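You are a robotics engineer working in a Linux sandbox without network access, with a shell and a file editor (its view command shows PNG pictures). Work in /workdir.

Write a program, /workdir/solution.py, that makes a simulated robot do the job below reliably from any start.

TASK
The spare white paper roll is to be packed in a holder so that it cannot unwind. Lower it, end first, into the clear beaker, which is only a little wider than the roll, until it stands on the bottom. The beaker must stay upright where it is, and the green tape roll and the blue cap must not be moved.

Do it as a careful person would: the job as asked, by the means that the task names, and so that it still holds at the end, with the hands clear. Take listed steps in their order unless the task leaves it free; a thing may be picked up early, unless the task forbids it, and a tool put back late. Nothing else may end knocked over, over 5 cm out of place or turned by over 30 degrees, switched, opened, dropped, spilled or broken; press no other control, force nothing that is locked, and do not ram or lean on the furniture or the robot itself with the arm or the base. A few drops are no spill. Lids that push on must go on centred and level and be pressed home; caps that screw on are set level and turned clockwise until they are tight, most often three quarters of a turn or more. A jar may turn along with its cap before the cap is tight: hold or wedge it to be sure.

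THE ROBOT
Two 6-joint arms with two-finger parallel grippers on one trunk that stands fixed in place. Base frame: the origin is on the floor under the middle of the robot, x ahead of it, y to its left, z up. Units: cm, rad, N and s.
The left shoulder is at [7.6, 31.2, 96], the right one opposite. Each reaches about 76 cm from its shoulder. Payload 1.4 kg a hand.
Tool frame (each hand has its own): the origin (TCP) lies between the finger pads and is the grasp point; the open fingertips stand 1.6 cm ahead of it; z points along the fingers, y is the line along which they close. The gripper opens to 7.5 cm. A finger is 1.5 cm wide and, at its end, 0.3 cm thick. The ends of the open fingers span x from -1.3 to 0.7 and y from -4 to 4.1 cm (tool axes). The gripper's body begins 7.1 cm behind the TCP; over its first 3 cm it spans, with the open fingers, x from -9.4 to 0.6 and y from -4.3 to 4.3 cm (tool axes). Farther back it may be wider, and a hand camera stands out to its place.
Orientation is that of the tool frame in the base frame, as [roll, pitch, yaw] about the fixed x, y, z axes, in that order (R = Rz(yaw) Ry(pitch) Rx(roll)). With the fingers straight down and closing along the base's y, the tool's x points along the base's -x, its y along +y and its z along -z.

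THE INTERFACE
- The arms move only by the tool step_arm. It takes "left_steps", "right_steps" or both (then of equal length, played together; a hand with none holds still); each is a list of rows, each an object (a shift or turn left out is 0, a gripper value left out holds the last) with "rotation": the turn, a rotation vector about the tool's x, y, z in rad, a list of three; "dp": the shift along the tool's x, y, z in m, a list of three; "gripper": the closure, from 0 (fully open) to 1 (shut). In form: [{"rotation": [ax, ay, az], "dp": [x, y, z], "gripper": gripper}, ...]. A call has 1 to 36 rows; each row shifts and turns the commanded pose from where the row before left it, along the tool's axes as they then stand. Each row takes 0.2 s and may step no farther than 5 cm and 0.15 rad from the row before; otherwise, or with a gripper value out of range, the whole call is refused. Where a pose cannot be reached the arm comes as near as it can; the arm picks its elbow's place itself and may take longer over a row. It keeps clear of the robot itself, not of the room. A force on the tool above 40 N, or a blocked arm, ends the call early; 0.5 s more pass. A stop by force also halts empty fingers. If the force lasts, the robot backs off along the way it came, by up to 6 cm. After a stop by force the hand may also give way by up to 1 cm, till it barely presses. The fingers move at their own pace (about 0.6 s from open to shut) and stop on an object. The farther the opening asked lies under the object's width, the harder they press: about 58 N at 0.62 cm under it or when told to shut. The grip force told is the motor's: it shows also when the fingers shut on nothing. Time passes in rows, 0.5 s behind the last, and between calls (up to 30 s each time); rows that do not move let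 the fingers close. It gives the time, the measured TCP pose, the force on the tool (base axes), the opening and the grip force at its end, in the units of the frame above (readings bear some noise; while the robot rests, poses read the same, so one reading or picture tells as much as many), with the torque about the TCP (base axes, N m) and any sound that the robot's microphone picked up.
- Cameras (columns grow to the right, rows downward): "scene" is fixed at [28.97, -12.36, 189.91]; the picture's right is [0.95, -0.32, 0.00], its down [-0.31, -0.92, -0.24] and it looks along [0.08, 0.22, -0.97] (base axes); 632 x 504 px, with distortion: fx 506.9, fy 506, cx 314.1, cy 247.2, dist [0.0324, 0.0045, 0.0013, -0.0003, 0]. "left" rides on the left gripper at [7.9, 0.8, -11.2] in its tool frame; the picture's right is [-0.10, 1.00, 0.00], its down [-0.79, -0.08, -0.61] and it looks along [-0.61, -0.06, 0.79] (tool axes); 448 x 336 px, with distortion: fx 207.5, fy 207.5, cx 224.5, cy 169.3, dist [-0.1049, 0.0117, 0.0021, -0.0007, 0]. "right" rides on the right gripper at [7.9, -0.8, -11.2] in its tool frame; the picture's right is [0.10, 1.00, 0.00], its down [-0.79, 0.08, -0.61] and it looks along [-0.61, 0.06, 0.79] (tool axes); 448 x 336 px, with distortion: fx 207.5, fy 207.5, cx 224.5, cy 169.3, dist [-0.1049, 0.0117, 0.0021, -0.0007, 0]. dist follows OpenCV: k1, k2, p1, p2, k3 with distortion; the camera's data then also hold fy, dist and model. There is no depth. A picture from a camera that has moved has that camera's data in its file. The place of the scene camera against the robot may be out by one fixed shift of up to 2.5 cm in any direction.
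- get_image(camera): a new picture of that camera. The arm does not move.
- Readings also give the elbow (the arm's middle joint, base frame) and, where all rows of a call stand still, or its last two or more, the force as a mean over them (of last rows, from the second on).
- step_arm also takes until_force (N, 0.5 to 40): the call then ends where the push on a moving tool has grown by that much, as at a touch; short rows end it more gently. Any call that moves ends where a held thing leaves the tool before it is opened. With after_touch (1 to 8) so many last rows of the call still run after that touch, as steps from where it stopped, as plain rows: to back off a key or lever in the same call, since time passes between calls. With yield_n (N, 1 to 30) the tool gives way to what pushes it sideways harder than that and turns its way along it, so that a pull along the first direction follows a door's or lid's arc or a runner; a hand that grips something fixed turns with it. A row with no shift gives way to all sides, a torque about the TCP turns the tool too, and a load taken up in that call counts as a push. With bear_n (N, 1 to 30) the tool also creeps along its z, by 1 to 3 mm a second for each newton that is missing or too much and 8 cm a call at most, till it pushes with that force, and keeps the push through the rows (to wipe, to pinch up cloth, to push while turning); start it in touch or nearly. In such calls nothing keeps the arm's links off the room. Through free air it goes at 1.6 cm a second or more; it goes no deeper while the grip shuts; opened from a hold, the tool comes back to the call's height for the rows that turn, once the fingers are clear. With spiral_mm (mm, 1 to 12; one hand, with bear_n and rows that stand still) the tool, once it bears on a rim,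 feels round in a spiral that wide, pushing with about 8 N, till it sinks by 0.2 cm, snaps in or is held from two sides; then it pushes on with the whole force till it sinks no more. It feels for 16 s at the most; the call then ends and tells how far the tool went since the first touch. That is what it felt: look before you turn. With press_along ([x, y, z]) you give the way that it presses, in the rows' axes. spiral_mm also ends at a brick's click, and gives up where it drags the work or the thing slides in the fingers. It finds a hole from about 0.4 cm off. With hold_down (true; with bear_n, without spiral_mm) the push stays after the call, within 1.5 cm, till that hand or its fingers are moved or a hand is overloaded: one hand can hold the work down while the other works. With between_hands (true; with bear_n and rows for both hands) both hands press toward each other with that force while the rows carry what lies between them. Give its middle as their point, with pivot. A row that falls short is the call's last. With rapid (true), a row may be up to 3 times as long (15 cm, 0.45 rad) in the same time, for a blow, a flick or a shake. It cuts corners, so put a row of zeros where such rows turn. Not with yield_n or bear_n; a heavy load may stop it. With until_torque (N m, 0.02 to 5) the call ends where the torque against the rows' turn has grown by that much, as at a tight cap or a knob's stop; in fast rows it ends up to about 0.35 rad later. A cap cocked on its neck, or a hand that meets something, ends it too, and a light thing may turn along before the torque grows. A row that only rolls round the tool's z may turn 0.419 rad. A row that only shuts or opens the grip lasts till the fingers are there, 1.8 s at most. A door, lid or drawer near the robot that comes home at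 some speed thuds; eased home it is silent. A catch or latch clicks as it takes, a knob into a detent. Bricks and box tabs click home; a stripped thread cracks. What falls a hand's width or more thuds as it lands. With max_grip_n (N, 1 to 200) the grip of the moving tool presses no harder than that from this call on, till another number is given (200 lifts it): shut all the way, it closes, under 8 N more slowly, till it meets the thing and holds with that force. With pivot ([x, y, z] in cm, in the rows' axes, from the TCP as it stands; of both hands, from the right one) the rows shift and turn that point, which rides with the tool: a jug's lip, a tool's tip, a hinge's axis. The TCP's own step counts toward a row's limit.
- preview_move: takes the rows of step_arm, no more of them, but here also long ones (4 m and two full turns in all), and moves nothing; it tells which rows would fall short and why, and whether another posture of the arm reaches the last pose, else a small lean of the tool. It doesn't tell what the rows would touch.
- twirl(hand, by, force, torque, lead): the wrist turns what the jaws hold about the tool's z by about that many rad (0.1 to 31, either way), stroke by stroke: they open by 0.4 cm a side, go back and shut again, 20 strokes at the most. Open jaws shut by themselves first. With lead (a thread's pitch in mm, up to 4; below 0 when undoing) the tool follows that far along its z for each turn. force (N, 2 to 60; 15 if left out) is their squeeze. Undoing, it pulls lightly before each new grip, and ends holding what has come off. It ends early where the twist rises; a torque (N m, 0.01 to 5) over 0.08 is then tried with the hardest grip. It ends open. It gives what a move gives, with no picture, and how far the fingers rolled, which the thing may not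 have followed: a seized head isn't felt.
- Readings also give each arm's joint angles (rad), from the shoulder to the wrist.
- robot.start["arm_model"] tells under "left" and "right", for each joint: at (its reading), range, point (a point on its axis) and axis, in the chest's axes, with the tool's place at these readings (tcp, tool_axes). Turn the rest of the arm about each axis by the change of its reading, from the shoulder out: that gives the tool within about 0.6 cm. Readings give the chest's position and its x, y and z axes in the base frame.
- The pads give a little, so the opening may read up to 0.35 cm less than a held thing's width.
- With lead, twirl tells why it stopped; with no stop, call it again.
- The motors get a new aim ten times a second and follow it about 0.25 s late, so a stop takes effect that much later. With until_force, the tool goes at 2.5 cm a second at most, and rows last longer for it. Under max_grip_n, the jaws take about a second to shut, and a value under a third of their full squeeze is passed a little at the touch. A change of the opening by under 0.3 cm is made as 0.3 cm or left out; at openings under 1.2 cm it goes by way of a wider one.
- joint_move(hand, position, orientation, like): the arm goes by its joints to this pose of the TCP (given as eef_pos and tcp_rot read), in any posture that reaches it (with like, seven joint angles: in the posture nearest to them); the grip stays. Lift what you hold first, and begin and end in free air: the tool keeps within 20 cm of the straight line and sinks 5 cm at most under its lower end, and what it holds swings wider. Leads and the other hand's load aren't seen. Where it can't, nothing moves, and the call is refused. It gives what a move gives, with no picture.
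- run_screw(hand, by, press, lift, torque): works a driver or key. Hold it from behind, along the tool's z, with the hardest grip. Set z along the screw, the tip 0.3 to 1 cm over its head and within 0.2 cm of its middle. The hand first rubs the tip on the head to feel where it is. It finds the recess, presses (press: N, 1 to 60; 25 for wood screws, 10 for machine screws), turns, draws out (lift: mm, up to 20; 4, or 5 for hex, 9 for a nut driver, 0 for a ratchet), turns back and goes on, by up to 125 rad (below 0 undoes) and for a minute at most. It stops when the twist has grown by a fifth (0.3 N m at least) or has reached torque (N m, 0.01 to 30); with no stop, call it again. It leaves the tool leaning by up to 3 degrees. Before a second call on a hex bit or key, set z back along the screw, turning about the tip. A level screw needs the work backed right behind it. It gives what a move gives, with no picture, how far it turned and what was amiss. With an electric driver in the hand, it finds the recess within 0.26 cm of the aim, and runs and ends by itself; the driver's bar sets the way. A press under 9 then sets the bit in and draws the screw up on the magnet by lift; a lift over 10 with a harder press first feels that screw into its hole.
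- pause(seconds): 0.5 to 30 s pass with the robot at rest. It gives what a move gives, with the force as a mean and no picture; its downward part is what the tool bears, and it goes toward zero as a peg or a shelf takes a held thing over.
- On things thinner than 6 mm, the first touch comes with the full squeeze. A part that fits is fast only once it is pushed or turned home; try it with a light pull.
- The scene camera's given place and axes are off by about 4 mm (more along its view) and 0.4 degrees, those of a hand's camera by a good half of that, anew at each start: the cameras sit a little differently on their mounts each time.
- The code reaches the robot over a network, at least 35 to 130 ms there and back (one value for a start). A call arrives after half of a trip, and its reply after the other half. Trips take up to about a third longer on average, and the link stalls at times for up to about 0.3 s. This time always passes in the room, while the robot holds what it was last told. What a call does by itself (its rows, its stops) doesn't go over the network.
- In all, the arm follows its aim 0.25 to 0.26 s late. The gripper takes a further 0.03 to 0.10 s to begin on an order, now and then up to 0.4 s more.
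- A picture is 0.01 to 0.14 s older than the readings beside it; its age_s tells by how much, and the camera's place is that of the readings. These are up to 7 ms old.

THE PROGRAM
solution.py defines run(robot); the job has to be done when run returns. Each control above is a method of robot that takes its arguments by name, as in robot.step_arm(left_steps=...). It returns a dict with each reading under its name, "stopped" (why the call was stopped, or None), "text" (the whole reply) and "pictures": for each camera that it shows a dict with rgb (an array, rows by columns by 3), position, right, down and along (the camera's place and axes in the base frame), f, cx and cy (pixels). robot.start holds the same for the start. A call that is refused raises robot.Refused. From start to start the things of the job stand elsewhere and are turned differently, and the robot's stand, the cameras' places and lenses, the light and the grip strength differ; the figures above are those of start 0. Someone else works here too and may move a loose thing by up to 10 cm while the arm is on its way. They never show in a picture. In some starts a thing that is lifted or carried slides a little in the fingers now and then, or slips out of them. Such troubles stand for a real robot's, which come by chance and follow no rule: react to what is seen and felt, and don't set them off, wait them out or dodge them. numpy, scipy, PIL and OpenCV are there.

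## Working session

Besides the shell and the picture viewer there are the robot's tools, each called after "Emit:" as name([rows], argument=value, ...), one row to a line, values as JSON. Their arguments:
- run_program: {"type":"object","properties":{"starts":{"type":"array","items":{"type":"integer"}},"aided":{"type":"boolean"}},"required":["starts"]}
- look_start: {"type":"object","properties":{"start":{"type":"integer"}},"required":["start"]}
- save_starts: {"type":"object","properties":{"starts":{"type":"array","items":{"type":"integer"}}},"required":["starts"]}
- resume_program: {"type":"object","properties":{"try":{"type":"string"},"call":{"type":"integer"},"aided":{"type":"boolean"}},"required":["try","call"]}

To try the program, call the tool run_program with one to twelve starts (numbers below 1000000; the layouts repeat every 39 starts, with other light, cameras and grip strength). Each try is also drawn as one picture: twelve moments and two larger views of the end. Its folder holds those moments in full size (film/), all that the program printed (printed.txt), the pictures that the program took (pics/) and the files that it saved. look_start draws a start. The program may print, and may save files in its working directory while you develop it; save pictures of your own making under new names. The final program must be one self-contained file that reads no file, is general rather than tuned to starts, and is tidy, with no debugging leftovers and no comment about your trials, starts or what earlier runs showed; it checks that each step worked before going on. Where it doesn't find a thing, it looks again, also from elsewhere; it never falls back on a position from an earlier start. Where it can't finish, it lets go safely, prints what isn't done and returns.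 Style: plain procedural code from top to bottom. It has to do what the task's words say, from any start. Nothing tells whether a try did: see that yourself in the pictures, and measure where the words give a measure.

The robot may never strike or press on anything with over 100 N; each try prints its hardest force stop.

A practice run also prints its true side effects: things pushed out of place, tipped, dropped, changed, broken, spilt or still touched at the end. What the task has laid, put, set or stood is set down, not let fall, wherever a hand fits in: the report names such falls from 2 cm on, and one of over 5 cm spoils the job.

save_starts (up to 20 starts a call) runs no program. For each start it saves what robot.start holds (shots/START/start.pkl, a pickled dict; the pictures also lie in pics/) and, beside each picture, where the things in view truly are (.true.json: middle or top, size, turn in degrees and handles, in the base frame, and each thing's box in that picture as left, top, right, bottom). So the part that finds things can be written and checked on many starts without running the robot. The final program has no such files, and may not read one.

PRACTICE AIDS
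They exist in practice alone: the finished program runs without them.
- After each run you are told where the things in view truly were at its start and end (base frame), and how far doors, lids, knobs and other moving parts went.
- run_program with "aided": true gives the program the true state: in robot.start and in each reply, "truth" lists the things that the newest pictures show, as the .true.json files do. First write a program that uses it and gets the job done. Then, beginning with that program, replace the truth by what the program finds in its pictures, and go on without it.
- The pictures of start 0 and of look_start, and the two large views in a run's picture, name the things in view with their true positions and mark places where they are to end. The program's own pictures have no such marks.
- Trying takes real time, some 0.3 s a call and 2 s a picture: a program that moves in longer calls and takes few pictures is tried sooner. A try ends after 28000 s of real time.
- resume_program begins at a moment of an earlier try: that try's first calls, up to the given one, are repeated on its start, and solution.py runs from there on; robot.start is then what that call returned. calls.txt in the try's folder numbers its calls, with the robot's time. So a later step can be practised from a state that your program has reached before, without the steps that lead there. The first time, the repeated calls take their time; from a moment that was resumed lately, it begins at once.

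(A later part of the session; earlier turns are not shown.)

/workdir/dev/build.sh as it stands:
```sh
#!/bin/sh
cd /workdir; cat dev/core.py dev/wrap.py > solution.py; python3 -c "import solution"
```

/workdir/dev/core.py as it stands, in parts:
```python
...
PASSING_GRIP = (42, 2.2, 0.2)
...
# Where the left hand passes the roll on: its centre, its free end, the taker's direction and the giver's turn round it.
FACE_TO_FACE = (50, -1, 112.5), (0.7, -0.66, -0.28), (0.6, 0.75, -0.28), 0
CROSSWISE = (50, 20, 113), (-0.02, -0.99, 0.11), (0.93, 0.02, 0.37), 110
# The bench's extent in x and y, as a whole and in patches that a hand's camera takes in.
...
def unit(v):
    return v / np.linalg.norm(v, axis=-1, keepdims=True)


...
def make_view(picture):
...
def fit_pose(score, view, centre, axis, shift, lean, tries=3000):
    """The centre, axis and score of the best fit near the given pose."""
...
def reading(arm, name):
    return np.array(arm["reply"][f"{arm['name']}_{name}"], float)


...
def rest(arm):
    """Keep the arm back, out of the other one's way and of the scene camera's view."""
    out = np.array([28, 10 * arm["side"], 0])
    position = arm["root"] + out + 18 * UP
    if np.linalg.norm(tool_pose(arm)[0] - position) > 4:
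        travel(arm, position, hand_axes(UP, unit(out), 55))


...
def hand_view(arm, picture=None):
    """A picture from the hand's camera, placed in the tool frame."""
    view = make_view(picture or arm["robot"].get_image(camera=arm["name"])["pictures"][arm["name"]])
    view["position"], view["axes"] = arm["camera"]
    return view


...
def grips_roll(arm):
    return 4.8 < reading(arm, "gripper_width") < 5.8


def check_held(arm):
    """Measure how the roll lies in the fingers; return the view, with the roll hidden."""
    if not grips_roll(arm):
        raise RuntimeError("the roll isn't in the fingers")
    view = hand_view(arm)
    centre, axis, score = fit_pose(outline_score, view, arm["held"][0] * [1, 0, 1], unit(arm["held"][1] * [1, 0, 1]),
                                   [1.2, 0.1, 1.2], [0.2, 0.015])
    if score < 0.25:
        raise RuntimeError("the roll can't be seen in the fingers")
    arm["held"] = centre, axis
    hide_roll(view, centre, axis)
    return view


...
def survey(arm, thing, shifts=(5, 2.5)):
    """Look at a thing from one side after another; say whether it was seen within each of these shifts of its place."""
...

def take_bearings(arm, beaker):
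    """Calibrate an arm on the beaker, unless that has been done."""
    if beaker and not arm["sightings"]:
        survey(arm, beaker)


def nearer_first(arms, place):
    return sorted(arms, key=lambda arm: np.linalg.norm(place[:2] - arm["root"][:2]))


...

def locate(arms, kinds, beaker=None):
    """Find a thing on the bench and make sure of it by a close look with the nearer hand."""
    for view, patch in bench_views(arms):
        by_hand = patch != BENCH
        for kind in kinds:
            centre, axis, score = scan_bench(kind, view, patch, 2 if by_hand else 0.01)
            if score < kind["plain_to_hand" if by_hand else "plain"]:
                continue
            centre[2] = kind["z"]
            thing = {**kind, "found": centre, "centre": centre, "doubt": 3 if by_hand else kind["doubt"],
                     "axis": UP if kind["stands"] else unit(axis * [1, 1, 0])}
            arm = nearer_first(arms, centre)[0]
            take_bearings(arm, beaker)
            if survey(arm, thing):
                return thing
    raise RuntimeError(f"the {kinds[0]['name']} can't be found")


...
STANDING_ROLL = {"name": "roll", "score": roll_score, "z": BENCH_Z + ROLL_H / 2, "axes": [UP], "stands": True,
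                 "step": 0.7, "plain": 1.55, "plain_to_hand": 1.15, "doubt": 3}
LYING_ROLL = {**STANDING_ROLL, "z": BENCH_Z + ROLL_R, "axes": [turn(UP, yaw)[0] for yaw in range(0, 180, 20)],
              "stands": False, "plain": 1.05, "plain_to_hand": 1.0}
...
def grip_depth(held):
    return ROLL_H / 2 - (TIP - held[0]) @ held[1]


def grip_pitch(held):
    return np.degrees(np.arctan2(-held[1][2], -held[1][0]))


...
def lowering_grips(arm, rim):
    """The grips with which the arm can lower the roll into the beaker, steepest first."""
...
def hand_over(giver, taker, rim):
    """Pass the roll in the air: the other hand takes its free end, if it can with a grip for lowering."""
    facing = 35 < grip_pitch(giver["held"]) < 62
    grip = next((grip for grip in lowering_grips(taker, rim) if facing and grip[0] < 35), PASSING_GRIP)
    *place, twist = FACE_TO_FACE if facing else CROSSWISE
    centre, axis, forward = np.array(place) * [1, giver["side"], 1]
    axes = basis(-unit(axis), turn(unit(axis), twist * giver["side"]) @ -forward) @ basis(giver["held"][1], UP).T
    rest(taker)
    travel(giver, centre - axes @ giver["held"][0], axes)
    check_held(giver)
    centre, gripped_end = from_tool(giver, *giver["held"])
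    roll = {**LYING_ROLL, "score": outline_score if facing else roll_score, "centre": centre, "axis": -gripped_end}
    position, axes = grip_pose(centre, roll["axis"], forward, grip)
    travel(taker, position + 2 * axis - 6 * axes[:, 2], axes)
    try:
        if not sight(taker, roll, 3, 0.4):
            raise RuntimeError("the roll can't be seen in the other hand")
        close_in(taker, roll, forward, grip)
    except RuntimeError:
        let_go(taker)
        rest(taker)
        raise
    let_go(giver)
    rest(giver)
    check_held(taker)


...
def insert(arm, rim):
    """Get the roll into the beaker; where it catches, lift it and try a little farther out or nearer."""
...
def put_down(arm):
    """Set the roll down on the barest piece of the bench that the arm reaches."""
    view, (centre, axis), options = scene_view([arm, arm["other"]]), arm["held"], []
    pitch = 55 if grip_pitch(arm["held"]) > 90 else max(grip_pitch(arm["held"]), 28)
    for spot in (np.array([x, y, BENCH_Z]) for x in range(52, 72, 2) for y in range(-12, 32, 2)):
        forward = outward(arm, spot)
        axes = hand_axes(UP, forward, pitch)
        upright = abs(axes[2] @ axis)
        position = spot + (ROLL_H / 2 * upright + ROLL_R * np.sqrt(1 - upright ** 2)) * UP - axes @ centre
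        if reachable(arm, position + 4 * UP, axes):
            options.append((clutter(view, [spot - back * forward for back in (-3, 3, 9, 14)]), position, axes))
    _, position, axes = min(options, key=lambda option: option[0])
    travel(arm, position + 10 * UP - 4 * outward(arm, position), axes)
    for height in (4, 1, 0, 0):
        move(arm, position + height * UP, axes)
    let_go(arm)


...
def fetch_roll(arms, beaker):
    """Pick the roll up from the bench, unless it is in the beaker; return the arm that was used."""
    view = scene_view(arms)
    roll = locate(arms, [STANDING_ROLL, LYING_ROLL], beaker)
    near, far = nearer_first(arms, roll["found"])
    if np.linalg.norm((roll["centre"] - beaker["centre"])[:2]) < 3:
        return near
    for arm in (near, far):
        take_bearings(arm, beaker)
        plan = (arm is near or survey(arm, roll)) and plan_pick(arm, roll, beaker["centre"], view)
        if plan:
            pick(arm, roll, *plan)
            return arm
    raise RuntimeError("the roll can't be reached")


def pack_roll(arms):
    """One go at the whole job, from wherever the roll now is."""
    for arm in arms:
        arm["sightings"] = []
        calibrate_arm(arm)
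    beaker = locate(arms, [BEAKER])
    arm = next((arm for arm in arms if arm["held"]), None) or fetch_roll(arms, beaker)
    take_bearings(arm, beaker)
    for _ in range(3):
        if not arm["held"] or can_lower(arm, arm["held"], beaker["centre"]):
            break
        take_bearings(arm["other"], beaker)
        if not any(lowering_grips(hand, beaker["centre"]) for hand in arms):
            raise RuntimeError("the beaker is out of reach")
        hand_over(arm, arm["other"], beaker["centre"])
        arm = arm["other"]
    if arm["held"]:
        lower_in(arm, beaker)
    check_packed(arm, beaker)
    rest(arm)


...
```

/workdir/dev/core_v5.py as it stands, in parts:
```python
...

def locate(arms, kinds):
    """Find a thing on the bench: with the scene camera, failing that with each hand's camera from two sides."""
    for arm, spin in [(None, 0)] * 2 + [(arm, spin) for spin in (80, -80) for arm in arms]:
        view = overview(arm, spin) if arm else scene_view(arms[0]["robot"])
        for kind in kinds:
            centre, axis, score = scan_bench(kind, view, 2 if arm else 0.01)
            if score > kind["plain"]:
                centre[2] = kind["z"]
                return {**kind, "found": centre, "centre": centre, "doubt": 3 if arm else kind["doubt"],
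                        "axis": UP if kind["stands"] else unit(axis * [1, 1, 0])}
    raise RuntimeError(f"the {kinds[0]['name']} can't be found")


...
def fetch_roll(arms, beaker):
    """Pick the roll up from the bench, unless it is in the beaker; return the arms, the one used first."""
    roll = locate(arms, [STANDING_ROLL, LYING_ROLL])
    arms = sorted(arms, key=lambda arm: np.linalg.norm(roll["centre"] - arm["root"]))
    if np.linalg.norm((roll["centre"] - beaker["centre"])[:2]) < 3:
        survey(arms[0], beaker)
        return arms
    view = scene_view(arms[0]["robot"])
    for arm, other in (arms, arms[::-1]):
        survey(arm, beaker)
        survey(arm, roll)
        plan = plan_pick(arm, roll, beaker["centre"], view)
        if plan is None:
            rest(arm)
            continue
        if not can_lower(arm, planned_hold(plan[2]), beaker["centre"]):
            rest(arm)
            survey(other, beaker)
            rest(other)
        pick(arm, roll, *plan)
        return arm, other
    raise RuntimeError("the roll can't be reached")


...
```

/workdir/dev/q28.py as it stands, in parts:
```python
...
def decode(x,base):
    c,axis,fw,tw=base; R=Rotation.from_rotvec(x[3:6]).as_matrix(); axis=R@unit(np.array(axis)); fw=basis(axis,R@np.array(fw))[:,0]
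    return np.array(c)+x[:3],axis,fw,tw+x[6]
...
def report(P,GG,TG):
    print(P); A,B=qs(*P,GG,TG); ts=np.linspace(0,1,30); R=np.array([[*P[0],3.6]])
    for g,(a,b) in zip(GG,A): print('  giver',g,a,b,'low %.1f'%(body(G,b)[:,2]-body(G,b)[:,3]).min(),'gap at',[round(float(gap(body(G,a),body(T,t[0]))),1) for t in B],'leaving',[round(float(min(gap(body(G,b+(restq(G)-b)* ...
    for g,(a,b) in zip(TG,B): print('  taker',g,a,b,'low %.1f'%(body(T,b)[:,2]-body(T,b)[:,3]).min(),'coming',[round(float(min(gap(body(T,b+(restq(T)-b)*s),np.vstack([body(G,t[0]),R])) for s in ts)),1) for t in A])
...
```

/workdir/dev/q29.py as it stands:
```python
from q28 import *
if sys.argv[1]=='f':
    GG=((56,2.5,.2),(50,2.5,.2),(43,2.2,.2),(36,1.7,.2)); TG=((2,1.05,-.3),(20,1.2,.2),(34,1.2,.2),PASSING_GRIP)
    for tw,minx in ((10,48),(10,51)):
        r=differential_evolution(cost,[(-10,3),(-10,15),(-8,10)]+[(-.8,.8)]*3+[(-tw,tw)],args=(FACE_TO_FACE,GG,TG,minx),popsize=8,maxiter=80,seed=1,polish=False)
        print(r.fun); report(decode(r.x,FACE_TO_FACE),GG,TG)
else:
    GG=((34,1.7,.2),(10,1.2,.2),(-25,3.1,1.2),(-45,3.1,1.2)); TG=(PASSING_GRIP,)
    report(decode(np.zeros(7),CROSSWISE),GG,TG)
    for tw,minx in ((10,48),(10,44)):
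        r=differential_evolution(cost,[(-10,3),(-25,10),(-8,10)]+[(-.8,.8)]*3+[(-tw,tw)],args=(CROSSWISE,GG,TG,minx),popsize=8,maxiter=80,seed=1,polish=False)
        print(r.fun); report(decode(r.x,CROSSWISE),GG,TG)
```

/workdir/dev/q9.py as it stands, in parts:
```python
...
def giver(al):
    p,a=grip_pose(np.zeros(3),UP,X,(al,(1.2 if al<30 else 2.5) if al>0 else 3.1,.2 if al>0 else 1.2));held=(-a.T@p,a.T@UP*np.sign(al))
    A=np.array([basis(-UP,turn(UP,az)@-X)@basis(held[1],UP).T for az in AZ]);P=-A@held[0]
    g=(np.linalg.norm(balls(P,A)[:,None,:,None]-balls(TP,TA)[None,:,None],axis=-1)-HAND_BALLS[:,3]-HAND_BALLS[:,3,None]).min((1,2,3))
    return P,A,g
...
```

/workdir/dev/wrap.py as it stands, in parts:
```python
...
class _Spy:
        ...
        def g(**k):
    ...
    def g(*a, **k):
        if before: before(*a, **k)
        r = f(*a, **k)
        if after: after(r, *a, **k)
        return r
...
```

```bash
cd /workdir/dev && cat > q40.py <<'E'
import q28
from q28 import *
sg=float(sys.argv[1])
q28.hold=lambda g:(np.array([g[1],0,g[2]]),np.array([0,sg,0.]))
GG=((50,.57,1.0),(29,1.57,1.7)); TG=((2,1.05,-.3),(20,1.2,.2),(34,1.2,.2),PASSING_GRIP)
base=((50,0,112),(0,0,1),(0.3,0.95,0),0)
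for tw,minx in ((30,48),(60,48)):
    r=differential_evolution(cost,[(-6,3),(-15,15),(-8,6)]+[(-1,1)]*3+[(-tw,tw)],args=(base,GG,TG,minx),popsize=8,maxiter=70,seed=1,polish=False)
    print(r.fun); report(decode(r.x,base),GG,TG)
E
(python3 q40.py 1 > o1.txt & python3 q40.py -1 > o2.txt; wait); cat o1.txt o2.txt; grep -n "descend\|settle\|Trouble\|FAILED\|held\|plan\|close_in\|errors\|RELEASE" ../runs/029_start72/out.txt | cut -c1-200 | sed -n 1,140p
```

```text
-0.42065292793950765
(array([ 48.  ,  -4.62, 114.72]), array([-0.65,  0.06,  0.76]), array([0.26, 0.96, 0.14]), np.float64(29.922086946260322))
  giver (50, 0.57, 1.0) [-0.36  0.53  1.57 -0.92 -1.04 -1.23] [-0.23  0.47  1.75 -1.14 -1.15 -1.35] low 104.0 gap at [2.3, 2.2, 2.1, 2.3] leaving [3.2, 3.2, 3.2, 3.2]
  giver (29, 1.57, 1.7) [-0.34  0.54  1.54 -0.91 -1.06 -1.25] [-0.21  0.48  1.71 -1.15 -1.18 -1.38] low 104.5 gap at [2.4, 2.0, 1.9, 2.4] leaving [3.9, 3.9, 3.9, 3.9]
  taker (2, 1.05, -0.3) [ 0.25 -0.    2.07 -0.72  1.02 -0.5 ] [ 0.09 -0.15  2.19 -0.78  1.18 -0.41] low 107.2 coming [4.2, 4.2]
  taker (20, 1.2, 0.2) [ 0.37 -0.09  1.86 -0.03  0.71 -0.8 ] [ 0.24 -0.28  1.92  0.13  0.83 -0.83] low 111.9 coming [5.1, 5.1]
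  taker (34, 1.2, 0.2) [ 0.48 -0.06  1.66  0.32  0.42 -0.87] [ 0.41 -0.24  1.67  0.5   0.49 -0.9 ] low 115.9 coming [5.6, 5.6]
  taker (42, 2.2, 0.2) [ 0.53  0.01  1.54  0.46  0.27 -0.88] [ 0.5  -0.17  1.53  0.64  0.29 -0.9 ] low 116.5 coming [5.1, 5.1]
-0.5298208514850716
(array([ 47.97,  -7.07, 114.2 ]), array([-0.56,  0.02,  0.83]), array([0.41, 0.87, 0.26]), np.float64(48.901896643923926))
  giver (50, 0.57, 1.0) [-0.43  0.49  1.66 -0.89 -0.84 -1.24] [-0.31  0.38  1.89 -1.06 -0.95 -1.3 ] low 104.0 gap at [2.2, 1.6, 1.5, 2.0] leaving [3.2, 3.2, 3.2, 3.2]
  giver (29, 1.57, 1.7) [-0.4   0.49  1.64 -0.88 -0.86 -1.25] [-0.28  0.39  1.87 -1.05 -0.98 -1.32] low 104.4 gap at [2.9, 2.5, 2.4, 2.8] leaving [3.9, 3.9, 3.9, 3.9]
  taker (2, 1.05, -0.3) [ 0.23 -0.05  2.24 -0.98  0.85 -0.26] [ 0.07 -0.21  2.4  -1.05  0.99 -0.16] low 104.0 coming [3.4, 3.4]
  taker (20, 1.2, 0.2) [ 0.33 -0.16  2.02 -0.24  0.62 -0.55] [ 0.21 -0.39  2.1  -0.09  0.74 -0.55] low 109.1 coming [4.7, 4.7]
  taker (34, 1.2, 0.2) [ 0.42 -0.13  1.78  0.19  0.39 -0.64] [ 0.35 -0.33  1.8   0.38  0.46 -0.66] low 113.4 coming [5.4, 5.4]
  taker (42, 2.2, 0.2) [ 0.47 -0.05  1.64  0.37  0.26 -0.67] [ 0.43 -0.24  1.63  0.56  0.3  -0.68] low 115.2 coming [4.9, 4.9]
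-0.25815964556188464
(array([ 48.04, -12.85, 111.72]), array([-0.28,  0.07,  0.96]), array([0.6 , 0.79, 0.12]), np.float64(29.97402712764279))
  giver (50, 0.57, 1.0) [-0.55  0.56  1.62 -0.68 -1.17  1.79] [-0.42  0.49  1.74 -0.77 -1.3   1.76] low 104.4 gap at [2.0, 1.5, 1.4, 1.9] leaving [3.2, 3.2, 3.2, 3.2]
  giver (29, 1.57, 1.7) [-0.55  0.53  1.69 -0.71 -1.17  1.79] [-0.41  0.46  1.81 -0.81 -1.31  1.75] low 104.0 gap at [1.2, 1.1, 1.0, 1.1] leaving [3.9, 3.9, 3.9, 3.9]
  taker (2, 1.05, -0.3) [ 0.11 -0.18  2.24 -0.61  0.79 -0.18] [-0.06 -0.37  2.32 -0.53  0.96 -0.14] low 104.0 coming [3.8, 3.8]
  taker (20, 1.2, 0.2) [ 0.2  -0.16  1.9   0.1   0.61 -0.42] [ 0.07 -0.33  1.89  0.31  0.73 -0.47] low 110.0 coming [4.9, 4.9]
  taker (34, 1.2, 0.2) [ 0.28 -0.05  1.59  0.53  0.42 -0.52] [ 0.2  -0.17  1.49  0.77  0.5  -0.56] low 115.0 coming [5.4, 4.9]
  taker (42, 2.2, 0.2) [ 0.32  0.05  1.43  0.72  0.32 -0.54] [ 0.26 -0.04  1.28  0.97  0.36 -0.57] low 116.6 coming [4.8, 4.3]
-0.3366286439610632
(array([ 48.15, -14.96, 113.13]), array([-0.25,  0.1 ,  0.96]), array([0.89, 0.41, 0.19]), np.float64(57.545777012038656))
  giver (50, 0.57, 1.0) [-0.59  0.61  1.52 -0.7  -1.13  1.71] [-0.46  0.54  1.67 -0.83 -1.26  1.65] low 104.4 gap at [0.8, 0.4, 0.2, 1.0] leaving [3.0, 2.4, 2.2, 2.6]
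  giver (29, 1.57, 1.7) [-0.59  0.57  1.6  -0.74 -1.14  1.71] [-0.45  0.5   1.74 -0.87 -1.27  1.64] low 104.1 gap at [0.3, -0.1, -0.2, 0.3] leaving [3.2, 2.7, 2.6, 3.0]
  taker (2, 1.05, -0.3) [ 0.33 -0.33  2.36 -0.61  0.1  -0.18] [ 0.31 -0.63  2.47 -0.43  0.11 -0.18] low 104.0 coming [2.3, 2.3]
  taker (20, 1.2, 0.2) [ 0.37 -0.27  2.   -0.01 -0.   -0.19] [ 0.39 -0.49  2.02  0.2  -0.02 -0.19] low 110.0 coming [3.6, 3.6]
  taker (34, 1.2, 0.2) [ 0.4  -0.13  1.66  0.43 -0.08 -0.18] [ 0.43 -0.28  1.6   0.65 -0.11 -0.16] low 115.0 coming [4.2, 3.8]
  taker (42, 2.2, 0.2) [ 0.41 -0.02  1.48  0.64 -0.1  -0.16] [ 0.44 -0.13  1.36  0.87 -0.14 -0.14] low 116.9 coming [3.8, 3.3]
3:     errors [0. 0. 0. 0. 0. 0.] drift [-0.26  0.    0.11] origin [0. 0. 0.] thing []
4:     errors [0. 0. 0. 0. 0. 0.] drift [-0.26  0.    0.11] origin [0. 0. 0.] thing []
9:     errors [-0.02  0.02  0.02  2.38  0.29  1.19] drift [ 0.74 -0.17 -0.05] origin [-0.41 -0.23  0.  ] thing [61.03  3.75 99.5 ]
11:     errors [-0.02  0.02  0.03  2.37  1.02  0.1 ] drift [ 0.74 -0.3  -0.01] origin [-0.33 -0.22  0.  ] thing [61.02  3.75 99.5 ]
16:     errors [-0.02  0.06  0.02  2.22  1.11  0.07] drift [ 0.68 -0.33  0.  ] origin [-0.36 -0.2   0.  ] thing [63.06 21.42 92.85]
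18:     errors [-0.01  0.11  0.03  2.05  0.91 -0.12] drift [ 0.62 -0.26  0.04] origin [-0.35 -0.14  0.  ] thing [63.05 21.34 92.85]
19:  plan (array([ 0.99, -0.14,  0.  ]), (38, 1.2, 0.2))
21:== close_in 104.3 (38, 1.2, 0.2)
22:  settle [57.65 22.13 99.61] [0.07] first [-0.03 -0.04 -0.06] last [-0.03 -0.04 -0.06] F [ 1.5 -0.1  2.4] q3 1.60 pitch 38.0
24:     errors [-0.01  0.14  0.06  2.01  0.89 -0.24] drift [ 0.63 -0.24  0.06] origin [-0.34 -0.13  0.  ] thing [63.07 21.28 92.85]
25:  settle [60.02 21.72 97.77] [0.19] first [-0.16  0.03 -0.09] last [-0.16  0.03 -0.09] F [-5.2  1.8  0.5] q3 1.53 pitch 38.0
27:     errors [-0.01  0.13  0.06  2.03  0.92 -0.28] drift [ 0.64 -0.25  0.09] origin [-0.35 -0.13  0.  ] thing [63.08 21.3  92.85]
28:  settle [62.37 21.41 95.92] [0.12] first [-0.07 -0.1  -0.02] last [-0.07 -0.1  -0.02] F [-9.9  1.1 -0.8] q3 1.45 pitch 38.0
30:     errors [-0.01  0.19  0.08  1.94  0.9  -0.3 ] drift [ 0.61 -0.24  0.12] origin [-0.35 -0.11  0.  ] thing [63.1  21.31 92.85]
34:  held left [1.98 0.   2.33] pitch 37.9 depth 1.27 w 5.36 t 120.5
37:  held left [1.57 0.02 1.82] pitch 51.6 depth 2.05 w 5.36 t 127.9
38:  settle [ 60.11   4.12 106.  ] [0.12] first [-0.04 -0.06  0.1 ] last [-0.04 -0.06  0.1 ] F [-7.3  3.9 -4.9] q3 0.58 pitch 39.6
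40:  held left [ 1.04 -0.05  1.23] pitch 63.1 depth 2.95 w 5.36 t 134.3
42:     errors [-0.02  0.19  0.06  1.93  0.93 -0.29] drift [ 0.58 -0.23  0.1 ] origin [-0.3  -0.12  0.  ] thing [61.02  3.72 99.5 ]
43:== descend 134.3 
44:Trouble at the beaker: the beaker is out of reach.
46:  held left [ 1.13 -0.04  1.14] pitch 63.3 depth 3.00 w 5.36 t 138.4
47:== descend 138.4 
48:Trouble at the beaker: the beaker is out of reach.
50:  held left [ 1.15 -0.04  1.12] pitch 63.3 depth 3.01 w 5.36 t 141.5
51:== descend 141.5 
52:Trouble at the beaker: the beaker is out of reach.
54:  held left [ 1.11 -0.04  1.18] pitch 62.9 depth 2.97 w 5.36 t 144.2
55:Trouble: the roll doesn't go into the beaker.
58:     errors [0. 0. 0. 0. 0. 0.] drift [-0.26  0.    0.11] origin [0. 0. 0.] thing []
59:     errors [0. 0. 0. 0. 0. 0.] drift [-0.26  0.    0.11] origin [0. 0. 0.] thing []
64:  held left [1.96 0.02 2.38] pitch 48.6 depth 1.33 w 5.36 t 186.3
66:     errors [-0.02  0.02  0.02  2.43  0.34  1.27] drift [ 0.76 -0.19 -0.05] origin [-0.42 -0.25  0.  ] thing [61.03  3.75 99.5 ]
68:  held left [ 2.01 -0.01  2.53] pitch 35.4 depth 1.12 w 5.36 t 198.4
70:     errors [-0.01  0.06  0.03  2.13  1.26 -0.34] drift [ 0.64 -0.34  0.02] origin [-0.32 -0.13  0.  ] thing [61.02  3.73 99.5 ]
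73:  held left [1.95 0.05 1.92] pitch 46.6 depth 1.65 w 5.36 t 209.0
74:  settle [ 60.38   3.96 106.38] [0.35] first [ 0.04 -0.16  0.31] last [ 0.04 -0.16  0.31] F [-6.7  3.6 -5. ] q3 0.57 pitch 38.6
76:  held left [ 1.04 -0.04  1.73] pitch 58.0 depth 2.48 w 5.36 t 216.1
78:     errors [-0.02  0.06  0.02  2.22  1.25 -0.27] drift [ 0.67 -0.33  0.02] origin [-0.26 -0.15  0.  ] thing [61.01  3.74 99.5 ]
79:== descend 216.1 
80:  settle [ 59.79   4.36 104.88] [0.48, 0.68, 0.58, 0.62, 0.58, 0.5] first [ 0.12 -0.21  0.42] last [-0.02  0.01  0.5 ] F [-9.4  4.4 -5.7] q3 0.56 pitch 42.0
81:  FAILED settle [ 59.86   4.32 104.19] [[0.18, -0.12, 1.18], [0.19, -0.12, 1.05], [0.22, -0.15, 0.92], [0.23, -0.14, 0.97], [0.27, -0.17, 1.0]] F [-8.3  4.2  0.9] q [-0.44  0.84  0.52  0.89 -0.02  
82:Trouble at the beaker: the left hand doesn't get to its place.
84:  held left [ 0.78 -0.01  1.91] pitch 60.8 depth 2.47 w 5.36 t 232.1
85:== descend 232.1 
86:Trouble at the beaker: the beaker is out of reach.
88:  held left [ 0.61 -0.07  2.1 ] pitch 61.3 depth 2.38 w 5.36 t 234.6
89:== descend 234.6 
90:Trouble at the beaker: the beaker is out of reach.
92:  held left [ 0.55 -0.07  2.17] pitch 61.6 depth 2.35 w 5.36 t 237.0
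93:Trouble: the roll doesn't go into the beaker.
96:     errors [0. 0. 0. 0. 0. 0.] drift [-0.26  0.    0.11] origin [0. 0. 0.] thing []
97:     errors [0. 0. 0. 0. 0. 0.] drift [-0.26  0.    0.11] origin [0. 0. 0.] thing []
102:  held left [ 1.98 -0.    2.29] pitch 47.1 depth 1.37 w 5.36 t 278.5
104:     errors [-0.02  0.02  0.03  2.55  0.32  1.21] drift [ 0.81 -0.18 -0.06] origin [-0.4  -0.26  0.  ] thing [61.02  3.73 99.5 ]
106:  held left [ 2.01 -0.01  2.49] pitch 35.3 depth 1.14 w 5.36 t 290.9
108:     errors [-0.02  0.02  0.03  2.42  0.96 -0.09] drift [ 0.76 -0.27 -0.01] origin [-0.31 -0.2   0.  ] thing [61.01  3.72 99.5 ]
111:  held left [1.94 0.01 2.11] pitch 41.6 depth 1.47 w 5.36 t 301.1
112:  settle [ 60.48   3.98 106.55] [0.33] first [-0.03  0.    0.33] last [-0.03  0.    0.33] F [-7.9  4.6 -5.5] q3 0.54 pitch 38.6
114:  held left [ 1.43 -0.06  1.39] pitch 56.1 depth 2.54 w 5.36 t 308.5
116:     errors [-0.04  0.    0.    2.43  0.88 -0.04] drift [ 0.71 -0.22 -0.05] origin [-0.24 -0.23  0.  ] thing [61.    3.73 99.5 ]
117:== descend 308.5 
118:  settle [ 60.26   4.15 104.87] [0.61, 0.52, 0.39] first [ 0.1  -0.13 -0.58] last [-0.01 -0.   -0.39] F [-12.    5.6  -7.3] q3 0.59 pitch 41.1
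119:  settle [ 60.35   4.1  104.18] [0.47, 0.4] first [ 0.02 -0.02  0.47] last [-0.03 -0.03  0.4 ] F [-7.4  3.4 -4.6] q3 0.52 pitch 42.1
120:  settle [ 60.51   4.03 103.48] [0.41] first [ 0.01  0.04 -0.41] last [ 0.01  0.04 -0.41] F [ 3.  -1.6  0.5] q3 0.58 pitch 42.1
121:  settle [ 60.58   3.99 102.79] [0.28] first [-0.03  0.06  0.27] last [-0.03  0.06  0.27] F [-4.8  1.6 -3.4] q3 0.59 pitch 43.1
122:  settle [ 60.63   3.97 102.11] [0.42] first [-0.01  0.04  0.42] last [-0.01  0.04  0.42] F [-2.1  0.   0.7] q3 0.53 pitch 44.1
123:  settle [ 60.73   3.92 101.61] [0.15] first [-0.04  0.08 -0.12] last [-0.04  0.08 -0.12] F [ 2.9 -3.   1.1] q3 0.56 pitch 44.1
124:  RELEASE roll-rim [ 0.09  0.15 -1.17] tilts 7 0 fall 5.1 meant [-0.35  0.21 -0.  ] depth 2.54
```

```bash
cd /workdir/dev && cat q37.py | head -50; echo; grep -h "RELEASE" ../runs/030_*/printed.txt; grep -h "^  held" ../runs/030_*/out.txt | awk '{print $(NF-6), $(NF-4)}' | tr '\n' ';' | cut -c1-3000
```

```text
# scene benchmark: true and best false scores
import sys,pickle,glob,json,importlib,time; sys.path.insert(0,'/workdir/dev')
import numpy as np
from multiprocessing import Pool
C=importlib.import_module(sys.argv[1])
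def items():
    out=[]
    for s in range(0,39,2):
        T=json.load(open(f'/workdir/shots/{s}/pics/000_scene.true.json')); T=T if isinstance(T,list) else T.get('things',T)
        out.append((f's{s}',pickle.load(open(f'/workdir/shots/{s}/start.pkl','rb'))['pictures']['scene'],{t['name']:t for t in T}))
    for r in sorted(sum([glob.glob(f'/workdir/runs/{p}*/log.pkl') for p in ('019','023','027','028','029')],[])):
        S=[e for e in pickle.load(open(r,'rb')) if e['kind']=='scene' and 'paper roll' in e['truth']]
        ly=[e for e in S if 60<e['truth']['paper roll']['tilt']<120 and e['truth']['paper roll']['centre'][2]<94]
        for e in S[:1]+ly[:1]: out.append((r.split('/')[-2],e['pic'],e['truth']))
    return out
def scan(kind,view,true):
    x,y=np.meshgrid(*(np.arange(a,b,kind['step']) for a,b in C.BENCH))
    spots=np.stack([x,y,np.full(x.shape,kind['z'])],-1)[np.hypot(x-6,np.abs(y)-30)<82]
    parts=np.array_split(spots,len(spots)//2000+1)
    s=np.array([np.concatenate([kind['score'](view,C.BLURS[1],p,np.tile(a,(len(p),1))) for p in parts]) for a in kind['axes']])
    t=f=-9;rank=-1
    for n in range(4):
        k,i=np.unravel_index(s.argmax(),s.shape); s[:,np.linalg.norm(spots-spots[i],axis=1)<4]=-np.inf
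        r=C.fit_pose(kind['score'],view,spots[i],kind['axes'][k],[.81,.81,.01],[.0005,.0005+.3*(len(kind['axes'])>1)],1000)
        if np.linalg.norm((r[0]-true)[:2])<3.2:
            if r[2]>t: t,rank=r[2],n
        else: f=max(f,r[2])
    return round(float(t),2),round(float(f),2),rank
def job(it):
    n,pic,T=it; v=C.make_view(pic); r=T['paper roll']; lying=60<r['tilt']<120
    t0=time.time()
    o=dict(n=n,lying=lying,beaker=scan(C.BEAKER,v,np.array(T['lab beaker']['centre'])),stand=scan(C.STANDING_ROLL,v,np.array(r['centre'])))
    if lying: o['lie']=scan(C.LYING_ROLL,v,np.array(r['centre']))
    o['t']=time.time()-t0
    return o
if __name__=='__main__':
    with Pool(2) as p: R=p.map(job,items(),1)
    for k,f in (('beaker',lambda o:1),('stand',lambda o:not o['lying'])):
        a=np.array([o[k] for o in R if f(o)]); print(k,len(a),'true',np.sort(a[:,0])[:6],np.median(a[:,0]),'false',np.sort(a[:,1])[::-1][:6],'margin',np.sort(a[:,0]-a[:,1])[:5].round(2),'ranks',np.bincount(a[:,2].astype(int)+1))
    for o in R:
        if o['lying']: print(o)
    print('time',np.median([o['t'] for o in R]))

  RELEASE roll-rim [-0.11  0.16 -1.57] tilts 1 0 fall 4.7 meant [-0.05  0.02 -1.17] depth 1.15
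  RELEASE roll-rim [-0.    0.1  -1.57] tilts 0 0 fall 4.7 meant [-0.    0.07 -1.44] depth 1.11
  RELEASE roll-rim [-0.1   0.03 -1.07] tilts 179 0 fall 5.2 meant [-0.05  0.05 -1.06] depth 1.24
  RELEASE roll-rim [-0.17  0.01 -1.87] tilts 180 0 fall 4.4 meant [-0.01 -0.06 -1.52] depth 0.86
  RELEASE roll-rim [-0.1  -0.13 -1.47] tilts 180 0 fall 4.8 meant [ 0.04 -0.   -1.15] depth 1.26
  RELEASE roll-rim [ 0.09 -0.02 -1.47] tilts 2 0 fall 4.8 meant [ 0.07  0.09 -1.25] depth 1.13
  RELEASE roll-rim [-0.11 -0.06 -1.47] tilts 180 0 fall 4.8 meant [-0.05 -0.02 -1.26] depth 1.19
  RELEASE roll-rim [ 0.08 -0.09 -1.57] tilts 0 0 fall 4.7 meant [-0.03 -0.06 -1.41] depth 1.00
  RELEASE roll-rim [-0.29 -0.02 -1.27] tilts 179 0 fall 5.0 meant [ 0.05 -0.05 -1.23] depth 1.16
  RELEASE roll-rim [-0.08 -0.11 -1.67] tilts 180 0 fall 4.6 meant [-0.07  0.13 -1.38] depth 1.04
  RELEASE roll-rim [ 0.11  0.07 -1.57] tilts 176 0 fall 4.7 meant [ 0.01 -0.03 -1.24] depth 1.33
38.7 1.15;38.1 1.18;38.3 1.15;49.0 2.43;41.2 1.09;42.1 1.07;41.1 1.11;48.7 2.52;49.8 2.53;31.2 1.26;31.9 1.30;30.7 1.24;49.1 2.50;50.1 2.53;24.7 1.24;25.4 0.85;26.6 0.86;36.1 1.58;37.3 1.60;33.9 1.24;33.0 1.23;33.8 1.26;42.1 1.15;40.7 1.11;43.0 1.13;48.7 2.32;46.3 1.73;25.6 1.18;25.3 1.19;24.9 1.19;43.3 0.99;42.2 1.00;41.3 1.00;44.9 2.40;45.5 2.42;15.1 1.10;21.8 1.15;22.4 1.18;22.8 1.16;48.5 2.46;49.9 2.46;1.6 1.03;2.2 1.01;1.9 1.03;1.9 1.04;44.4 2.40;45.0 2.39;33.7 1.24;35.2 1.31;37.1 1.33;
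```

```bash
cd /workdir/dev && grep -n "descend\|settle\|Trouble\|FAILED\|held\|errors\|RELEASE" ../runs/029_start59/out.txt | cut -c1-200 | tail -32; cat > q41.py <<'E'
import sys,pickle; sys.path.insert(0,'.')
from core import *
np.set_printoptions(precision=2, suppress=True, linewidth=220)
L=pickle.load(open('../runs/029_start72/log.pkl','rb')); held=None
for i,e in enumerate(L):
    if e['kind']=='roll_score' and e.get('held') is not None and e['prior'] is not None:
        v=make_view(e['pic']); v['position'],v['axes']=e['pos'],e['axes']
        held=held or e['held']
        c,a,s=fit_pose(outline_score,v,held[0]*[1,0,1],unit(held[1]*[1,0,1]),[1.2,.1,1.2],[.2,.015]); held=(c,a)
        print(i,'old %.1f %.2f'%(grip_pitch(e['fit'][:2]),grip_depth(e['fit'][:2])),'new %.1f %.2f s %.2f'%(grip_pitch(held),grip_depth(held),s))
E
python3 q41.py
```

```text
39:  held left [ 0.75 -0.    1.62] pitch 48.6 depth 2.70 w 5.38 t 162.6
42:  held left [ 1.16 -0.01  1.49] pitch 46.6 depth 2.51 w 5.38 t 179.2
45:  settle [ 47.41  -8.17 113.17] [0.28] first [-0.04  0.05  0.27] last [-0.04  0.05  0.27] F [4.2 0.5 1.6] q3 1.81 pitch 15.0
47:  settle [ 49.19  -5.81 112.47] [0.27] first [-0.14 -0.04 -0.22] last [-0.14 -0.04 -0.22] F [-5.6 -0.9 -1.6] q3 1.76 pitch 14.9
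49:  settle [ 51.08  -3.43 111.66] [0.1] first [-0.07 -0.01 -0.08] last [-0.07 -0.01 -0.08] F [-3.5 -1.2 -1.1] q3 1.68 pitch 15.4
51:  settle [ 50.74  -3.44 111.87] [0.11] first [ 0.08 -0.   -0.07] last [ 0.08 -0.   -0.07] F [ 4.1  0.2 -0.8] q3 1.69 pitch 15.3
57:  held right [2.43 0.02 1.97] pitch -1.5 depth 0.98 w 5.34 t 234.0
61:  held right [2.47 0.02 1.97] pitch -0.6 depth 0.93 w 5.34 t 245.8
63:     errors [-0.01 -0.04  0.   -3.98 -0.99 -1.82] drift [-1.91  0.44  0.36] origin [0.3  0.01 0.  ] thing [80.67 -7.58 99.5 ]
65:  held right [ 2.46 -0.01  2.01] pitch -1.5 depth 0.96 w 5.34 t 258.4
66:  settle [ 77.52  -8.48 106.63] [0.54, 0.15] first [-0.08 -0.    0.53] last [ 0.01  0.02 -0.15] F [-3.3 -1.7 -0.6] q3 0.51 pitch -15.5
68:  held right [ 2.49 -0.01  1.99] pitch -2.1 depth 0.92 w 5.34 t 267.2
70:     errors [ 0.    0.41  0.01 -4.66 -0.92 -1.83] drift [-2.18  0.39  0.52] origin [ 0.4  -0.04  0.  ] thing [80.66 -7.57 99.5 ]
71:== descend 267.2 
72:  settle [ 77.2   -8.56 106.21] [0.42] first [ 0.03 -0.03 -0.42] last [ 0.03 -0.03 -0.42] F [-2.5  0.  -0.1] q3 0.54 pitch -18.1
73:  settle [ 77.27  -8.54 105.5 ] [0.45] first [-0.06 -0.07  0.44] last [-0.06 -0.07  0.44] F [10.8  3.3 -1.1] q3 0.56 pitch -17.1
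74:  settle [ 77.35  -8.51 104.79] [0.36] first [-0.06 -0.04  0.36] last [-0.06 -0.04  0.36] F [2.1 0.  0.5] q3 0.54 pitch -16.1
75:  settle [ 77.34  -8.52 104.11] [0.67, 0.42] first [ 0.07  0.   -0.67] last [ 0.    0.14 -0.4 ] F [-1.3  0.1 -2.2] q3 0.58 pitch -18.1
76:  settle [ 77.46  -8.48 103.38] [0.23, 0.24] first [-0.05  0.16 -0.17] last [-0.04  0.16 -0.18] F [ 4.6  2.6 -2.5] q3 0.56 pitch -15.1
77:Trouble at the beaker: the beaker is out of reach.
79:  held right [ 2.57 -0.01  1.87] pitch -7.5 depth 0.88 w 5.34 t 279.0
80:== descend 279.0 
81:Trouble at the beaker: the beaker is out of reach.
83:  held right [ 2.35 -0.01  2.12] pitch -2.8 depth 1.08 w 5.34 t 281.4
84:== descend 281.4 
85:  settle [ 77.21  -8.57 105.98] [0.56, 0.28] first [ 0.03 -0.01 -0.56] last [ 0.   -0.02 -0.28] F [ 6.8  2.2 -1.5] q3 0.56 pitch -14.8
86:  settle [ 77.21  -8.57 105.28] [0.26] first [-0.02 -0.03  0.26] last [-0.02 -0.03  0.26] F [-3.8  0.1 -2.4] q3 0.61 pitch -14.8
87:  settle [ 77.28  -8.55 104.57] [0.63, 0.4] first [-0.04 -0.06  0.62] last [-0.02 -0.03  0.4 ] F [-5.1 -1.2  0. ] q3 0.59 pitch -13.8
88:  settle [ 77.41  -8.51 103.86] [0.1] first [-0.04 -0.02  0.09] last [-0.04 -0.02  0.09] F [-2.5 -0.5 -0.1] q3 0.56 pitch -12.8
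89:  settle [ 77.45  -8.5  103.17] [0.34] first [ 0.02 -0.   -0.34] last [ 0.02 -0.   -0.34] F [-2.7 -0.8  0.2] q3 0.57 pitch -13.8
90:  settle [ 77.44  -8.5  102.64] [0.03] first [ 0.02 -0.01 -0.01] last [ 0.02 -0.01 -0.01] F [ 7.3  2.4 -2.3] q3 0.53 pitch -10.8
91:  RELEASE roll-rim [-0.38 -0.29  0.83] tilts 169 0 fall 7.1 meant [-0.74 -0.24  1.26] depth 1.08
12 old 37.9 1.27 new 37.9 1.28 s 0.91
13 old 51.6 2.05 new 38.3 1.26 s 0.96
14 old 63.1 2.95 new 38.4 1.27 s 1.00
16 old 63.3 3.00 new 39.0 1.25 s 1.01
17 old 63.3 3.01 new 39.3 1.26 s 0.96
18 old 62.9 2.97 new 39.2 1.25 s 1.03
21 old 48.6 1.33 new 38.1 1.27 s 1.47
23 old 35.4 1.12 new 37.9 1.25 s 1.24
25 old 46.6 1.65 new 38.5 1.24 s 0.87
26 old 58.0 2.48 new 38.8 1.24 s 0.99
28 old 60.8 2.47 new 39.1 1.24 s 0.95
29 old 61.3 2.38 new 39.0 1.25 s 0.94
30 old 61.6 2.35 new 39.0 1.26 s 1.00
33 old 47.1 1.37 new 38.0 1.24 s 1.40
35 old 35.3 1.14 new 37.3 1.27 s 1.29
37 old 41.6 1.47 new 38.4 1.27 s 0.86
38 old 56.1 2.54 new 38.2 1.22 s 0.99
```

```bash
cd /workdir/dev && python3 - <<'E'
s=open('core.py').read()
def rep(a,b):
    global s
    assert s.count(a)==1,(s.count(a),a)
    s=s.replace(a,b)
rep('''FACE_TO_FACE = (50, -1, 112.5), (0.7, -0.66, -0.28), (0.6, 0.75, -0.28), 0
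''','''HEAD_ON = (50, -1, 112.5), (0.7, -0.66, -0.28), (0.6, 0.75, -0.28), 0
ON_END = (49, -5, 114.5), (-0.62, 0.05, 0.78), (0.29, 0.94, 0.17), 32
''')
rep('''    """Keep the arm back, out of the other one's way and of the scene camera's view."""
    out = np.array([28, 10 * arm["side"], 0])
''','''    """Keep the arm out of the other one's way and of the scene camera's view, and a load over the bench."""
    out = np.array([39, 0, 0] if arm["held"] else [28, 10 * arm["side"], 0])
''')
rep('''    return 4.8 < reading(arm, "gripper_width") < 5.8
''','''    return 4.8 < reading(arm, "gripper_width") < 5.9


def holds_faces(arm):
    return abs(arm["held"][1][1]) > 0.7
''')
rep('''    view = hand_view(arm)
    centre, axis, score = fit_pose(outline_score, view, arm["held"][0] * [1, 0, 1], unit(arm["held"][1] * [1, 0, 1]),
                                   [1.2, 0.1, 1.2], [0.2, 0.015])
''','''    view, (centre, axis) = hand_view(arm), arm["held"]
    axis, lean = ([0, arm["side"], 0], 0.015) if holds_faces(arm) else (axis * [1, 0, 1], [0.2, 0.015])
    centre, axis, score = fit_pose(outline_score, view, centre * [1, 0, 1], unit(axis), [1.2, 0.1, 1.2], lean)
''')
rep('''def take_bearings(arm, beaker):
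    """Calibrate an arm on the beaker, unless that has been done."""
    if beaker and not arm["sightings"]:
        survey(arm, beaker)


''','')
rep('def locate(arms, kinds, beaker=None):','def locate(arms, kinds):')
rep('''            arm = nearer_first(arms, centre)[0]
            take_bearings(arm, beaker)
            if survey(arm, thing):
''','''            if survey(nearer_first(arms, centre)[0], thing):
''')
rep('''    facing = 35 < grip_pitch(giver["held"]) < 62
    grip = next((grip for grip in lowering_grips(taker, rim) if facing and grip[0] < 35), PASSING_GRIP)
    *place, twist = FACE_TO_FACE if facing else CROSSWISE
''','''    way = ON_END if holds_faces(giver) else HEAD_ON if 35 < grip_pitch(giver["held"]) < 62 else CROSSWISE
    grip = next((grip for grip in lowering_grips(taker, rim) if way != CROSSWISE and grip[0] < 35), PASSING_GRIP)
    *place, twist = way
''')
rep('''    roll = {**LYING_ROLL, "score": outline_score if facing else roll_score, "centre": centre, "axis": -gripped_end}
''','''    score = roll_score if way == CROSSWISE else outline_score
    roll = {**LYING_ROLL, "score": score, "centre": centre, "axis": -gripped_end}
''')
rep('''    pitch = 55 if grip_pitch(arm["held"]) > 90 else max(grip_pitch(arm["held"]), 28)
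''','''    pitch = 55 if holds_faces(arm) else np.clip(grip_pitch(arm["held"]), 28, 55)
''')
rep('''    roll = locate(arms, [STANDING_ROLL, LYING_ROLL], beaker)
''','''    roll = locate(arms, [STANDING_ROLL, LYING_ROLL])
''')
rep('''        take_bearings(arm, beaker)
        plan =''','''        plan =''')
rep('''    arm = next((arm for arm in arms if arm["held"]), None) or fetch_roll(arms, beaker)
    take_bearings(arm, beaker)
''','''    survey(nearer_first(arms, beaker["found"])[1], beaker)
    arm = next((arm for arm in arms if arm["held"]), None) or fetch_roll(arms, beaker)
''')
rep('''        take_bearings(arm["other"], beaker)
''','')
open('core.py','w').write(s)
E
sed -i 's/FACE_TO_FACE/HEAD_ON/g' q28.py q29.py; grep -n "take_bearings" core.py; sh build.sh; python3 - <<'E'
import sys; sys.path.insert(0,'/workdir/dev'); import os; os.chdir('/workdir/dev')
import q28
from q28 import *
q28.hold=lambda g:(np.array([g[1],0,g[2]]),np.array([0,1,0.]))
GG=((50,.57,1.0),(29,1.57,1.7)); TG=((2,1.05,-.3),(20,1.2,.2),(34,1.2,.2),PASSING_GRIP)
report(decode(np.zeros(7),ON_END),GG,TG)
E
grep -n "joint_move" ../runs/030_start81/calls.txt | head
```

```text
(array([ 49. ,  -5. , 114.5]), array([-0.62,  0.05,  0.78]), array([0.29, 0.94, 0.17]), np.float64(32.0))
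  giver (50, 0.57, 1.0) [-0.36  0.56  1.51 -0.85 -1.04 -1.22] [-0.23  0.49  1.69 -1.06 -1.16 -1.33] low 104.3 gap at [2.3, 2.2, 2.1, 2.4] leaving [3.2, 3.2, 3.2, 3.2]
  giver (29, 1.57, 1.7) [-0.34  0.57  1.47 -0.84 -1.06 -1.24] [-0.21  0.51  1.65 -1.06 -1.18 -1.36] low 104.8 gap at [2.4, 2.1, 2.0, 2.4] leaving [3.9, 3.9, 3.9, 3.9]
  taker (2, 1.05, -0.3) [ 0.24  0.03  2.07 -0.79  0.99 -0.43] [ 0.09 -0.12  2.21 -0.87  1.14 -0.33] low 106.3 coming [4.1, 4.1]
  taker (20, 1.2, 0.2) [ 0.35 -0.07  1.86 -0.08  0.7  -0.74] [ 0.23 -0.27  1.93  0.06  0.83 -0.76] low 111.1 coming [5.0, 5.0]
  taker (34, 1.2, 0.2) [ 0.45 -0.03  1.65  0.29  0.43 -0.82] [ 0.38 -0.22  1.67  0.47  0.5  -0.85] low 115.2 coming [5.6, 5.6]
  taker (42, 2.2, 0.2) [ 0.5   0.03  1.52  0.44  0.28 -0.84] [ 0.47 -0.15  1.52  0.62  0.32 -0.85] low 116.5 coming [5.1, 5.1]
2:2 1.6 s joint_move
8:8 15.5 s joint_move
68:68 227.1 s joint_move
76:76 248.9 s joint_move
116:116 430.2 s joint_move
120:120 433.9 s joint_move
165:165 630.7 s joint_move
169:169 634.4 s joint_move
213:213 832.5 s joint_move
217:217 836.2 s joint_move
```

Emit:
resume_program(try="030_start81", call=76, aided=true)

```text
start 81: the program ran to its end; ended at 1833 s after 376 calls; force stops 0; side effects: none; picture: runs/031_start81/film.png
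truly, at the start (base frame, cm): paper roll middle [50.7, 15.8, 92.8], turned -145.0 degrees; lab beaker middle [69.4, 3.3, 94.7], turned 62.0 degrees; insulating tape middle [73.8, 31.9, 90.9], turned 117.0 degrees; cap middle [58.0, 31.8, 91.3], turned -90.0 degrees; blue crate middle [55.5, -48.5, 95.2], turned -90.0 degrees
truly, at the end (base frame, cm): paper roll middle [62.9, 0.6, 92.7], turned -13.0 degrees; lab beaker middle [69.4, 3.3, 94.7], turned 62.0 degrees; insulating tape middle [73.8, 31.9, 90.9], turned 117.0 degrees; cap middle [58.0, 31.8, 91.3], turned -90.0 degrees; blue crate middle [55.5, -48.5, 95.2], turned -90.0 degrees
  plan None
  plan None
Trouble: the roll can't be reached.
  plan None
  plan None
Trouble: the roll can't be reached.
  plan None
  plan None
Trouble: the roll can't be reached.
  plan None
  plan None
Trouble: the roll can't be reached.
  plan None
  plan None
Trouble: the roll can't be reached.
  plan None
  plan None
Trouble: the roll can't be reached.
  plan None
  plan None
Trouble: the roll can't be reached.
Not done: the roll doesn't stand in the beaker.
```

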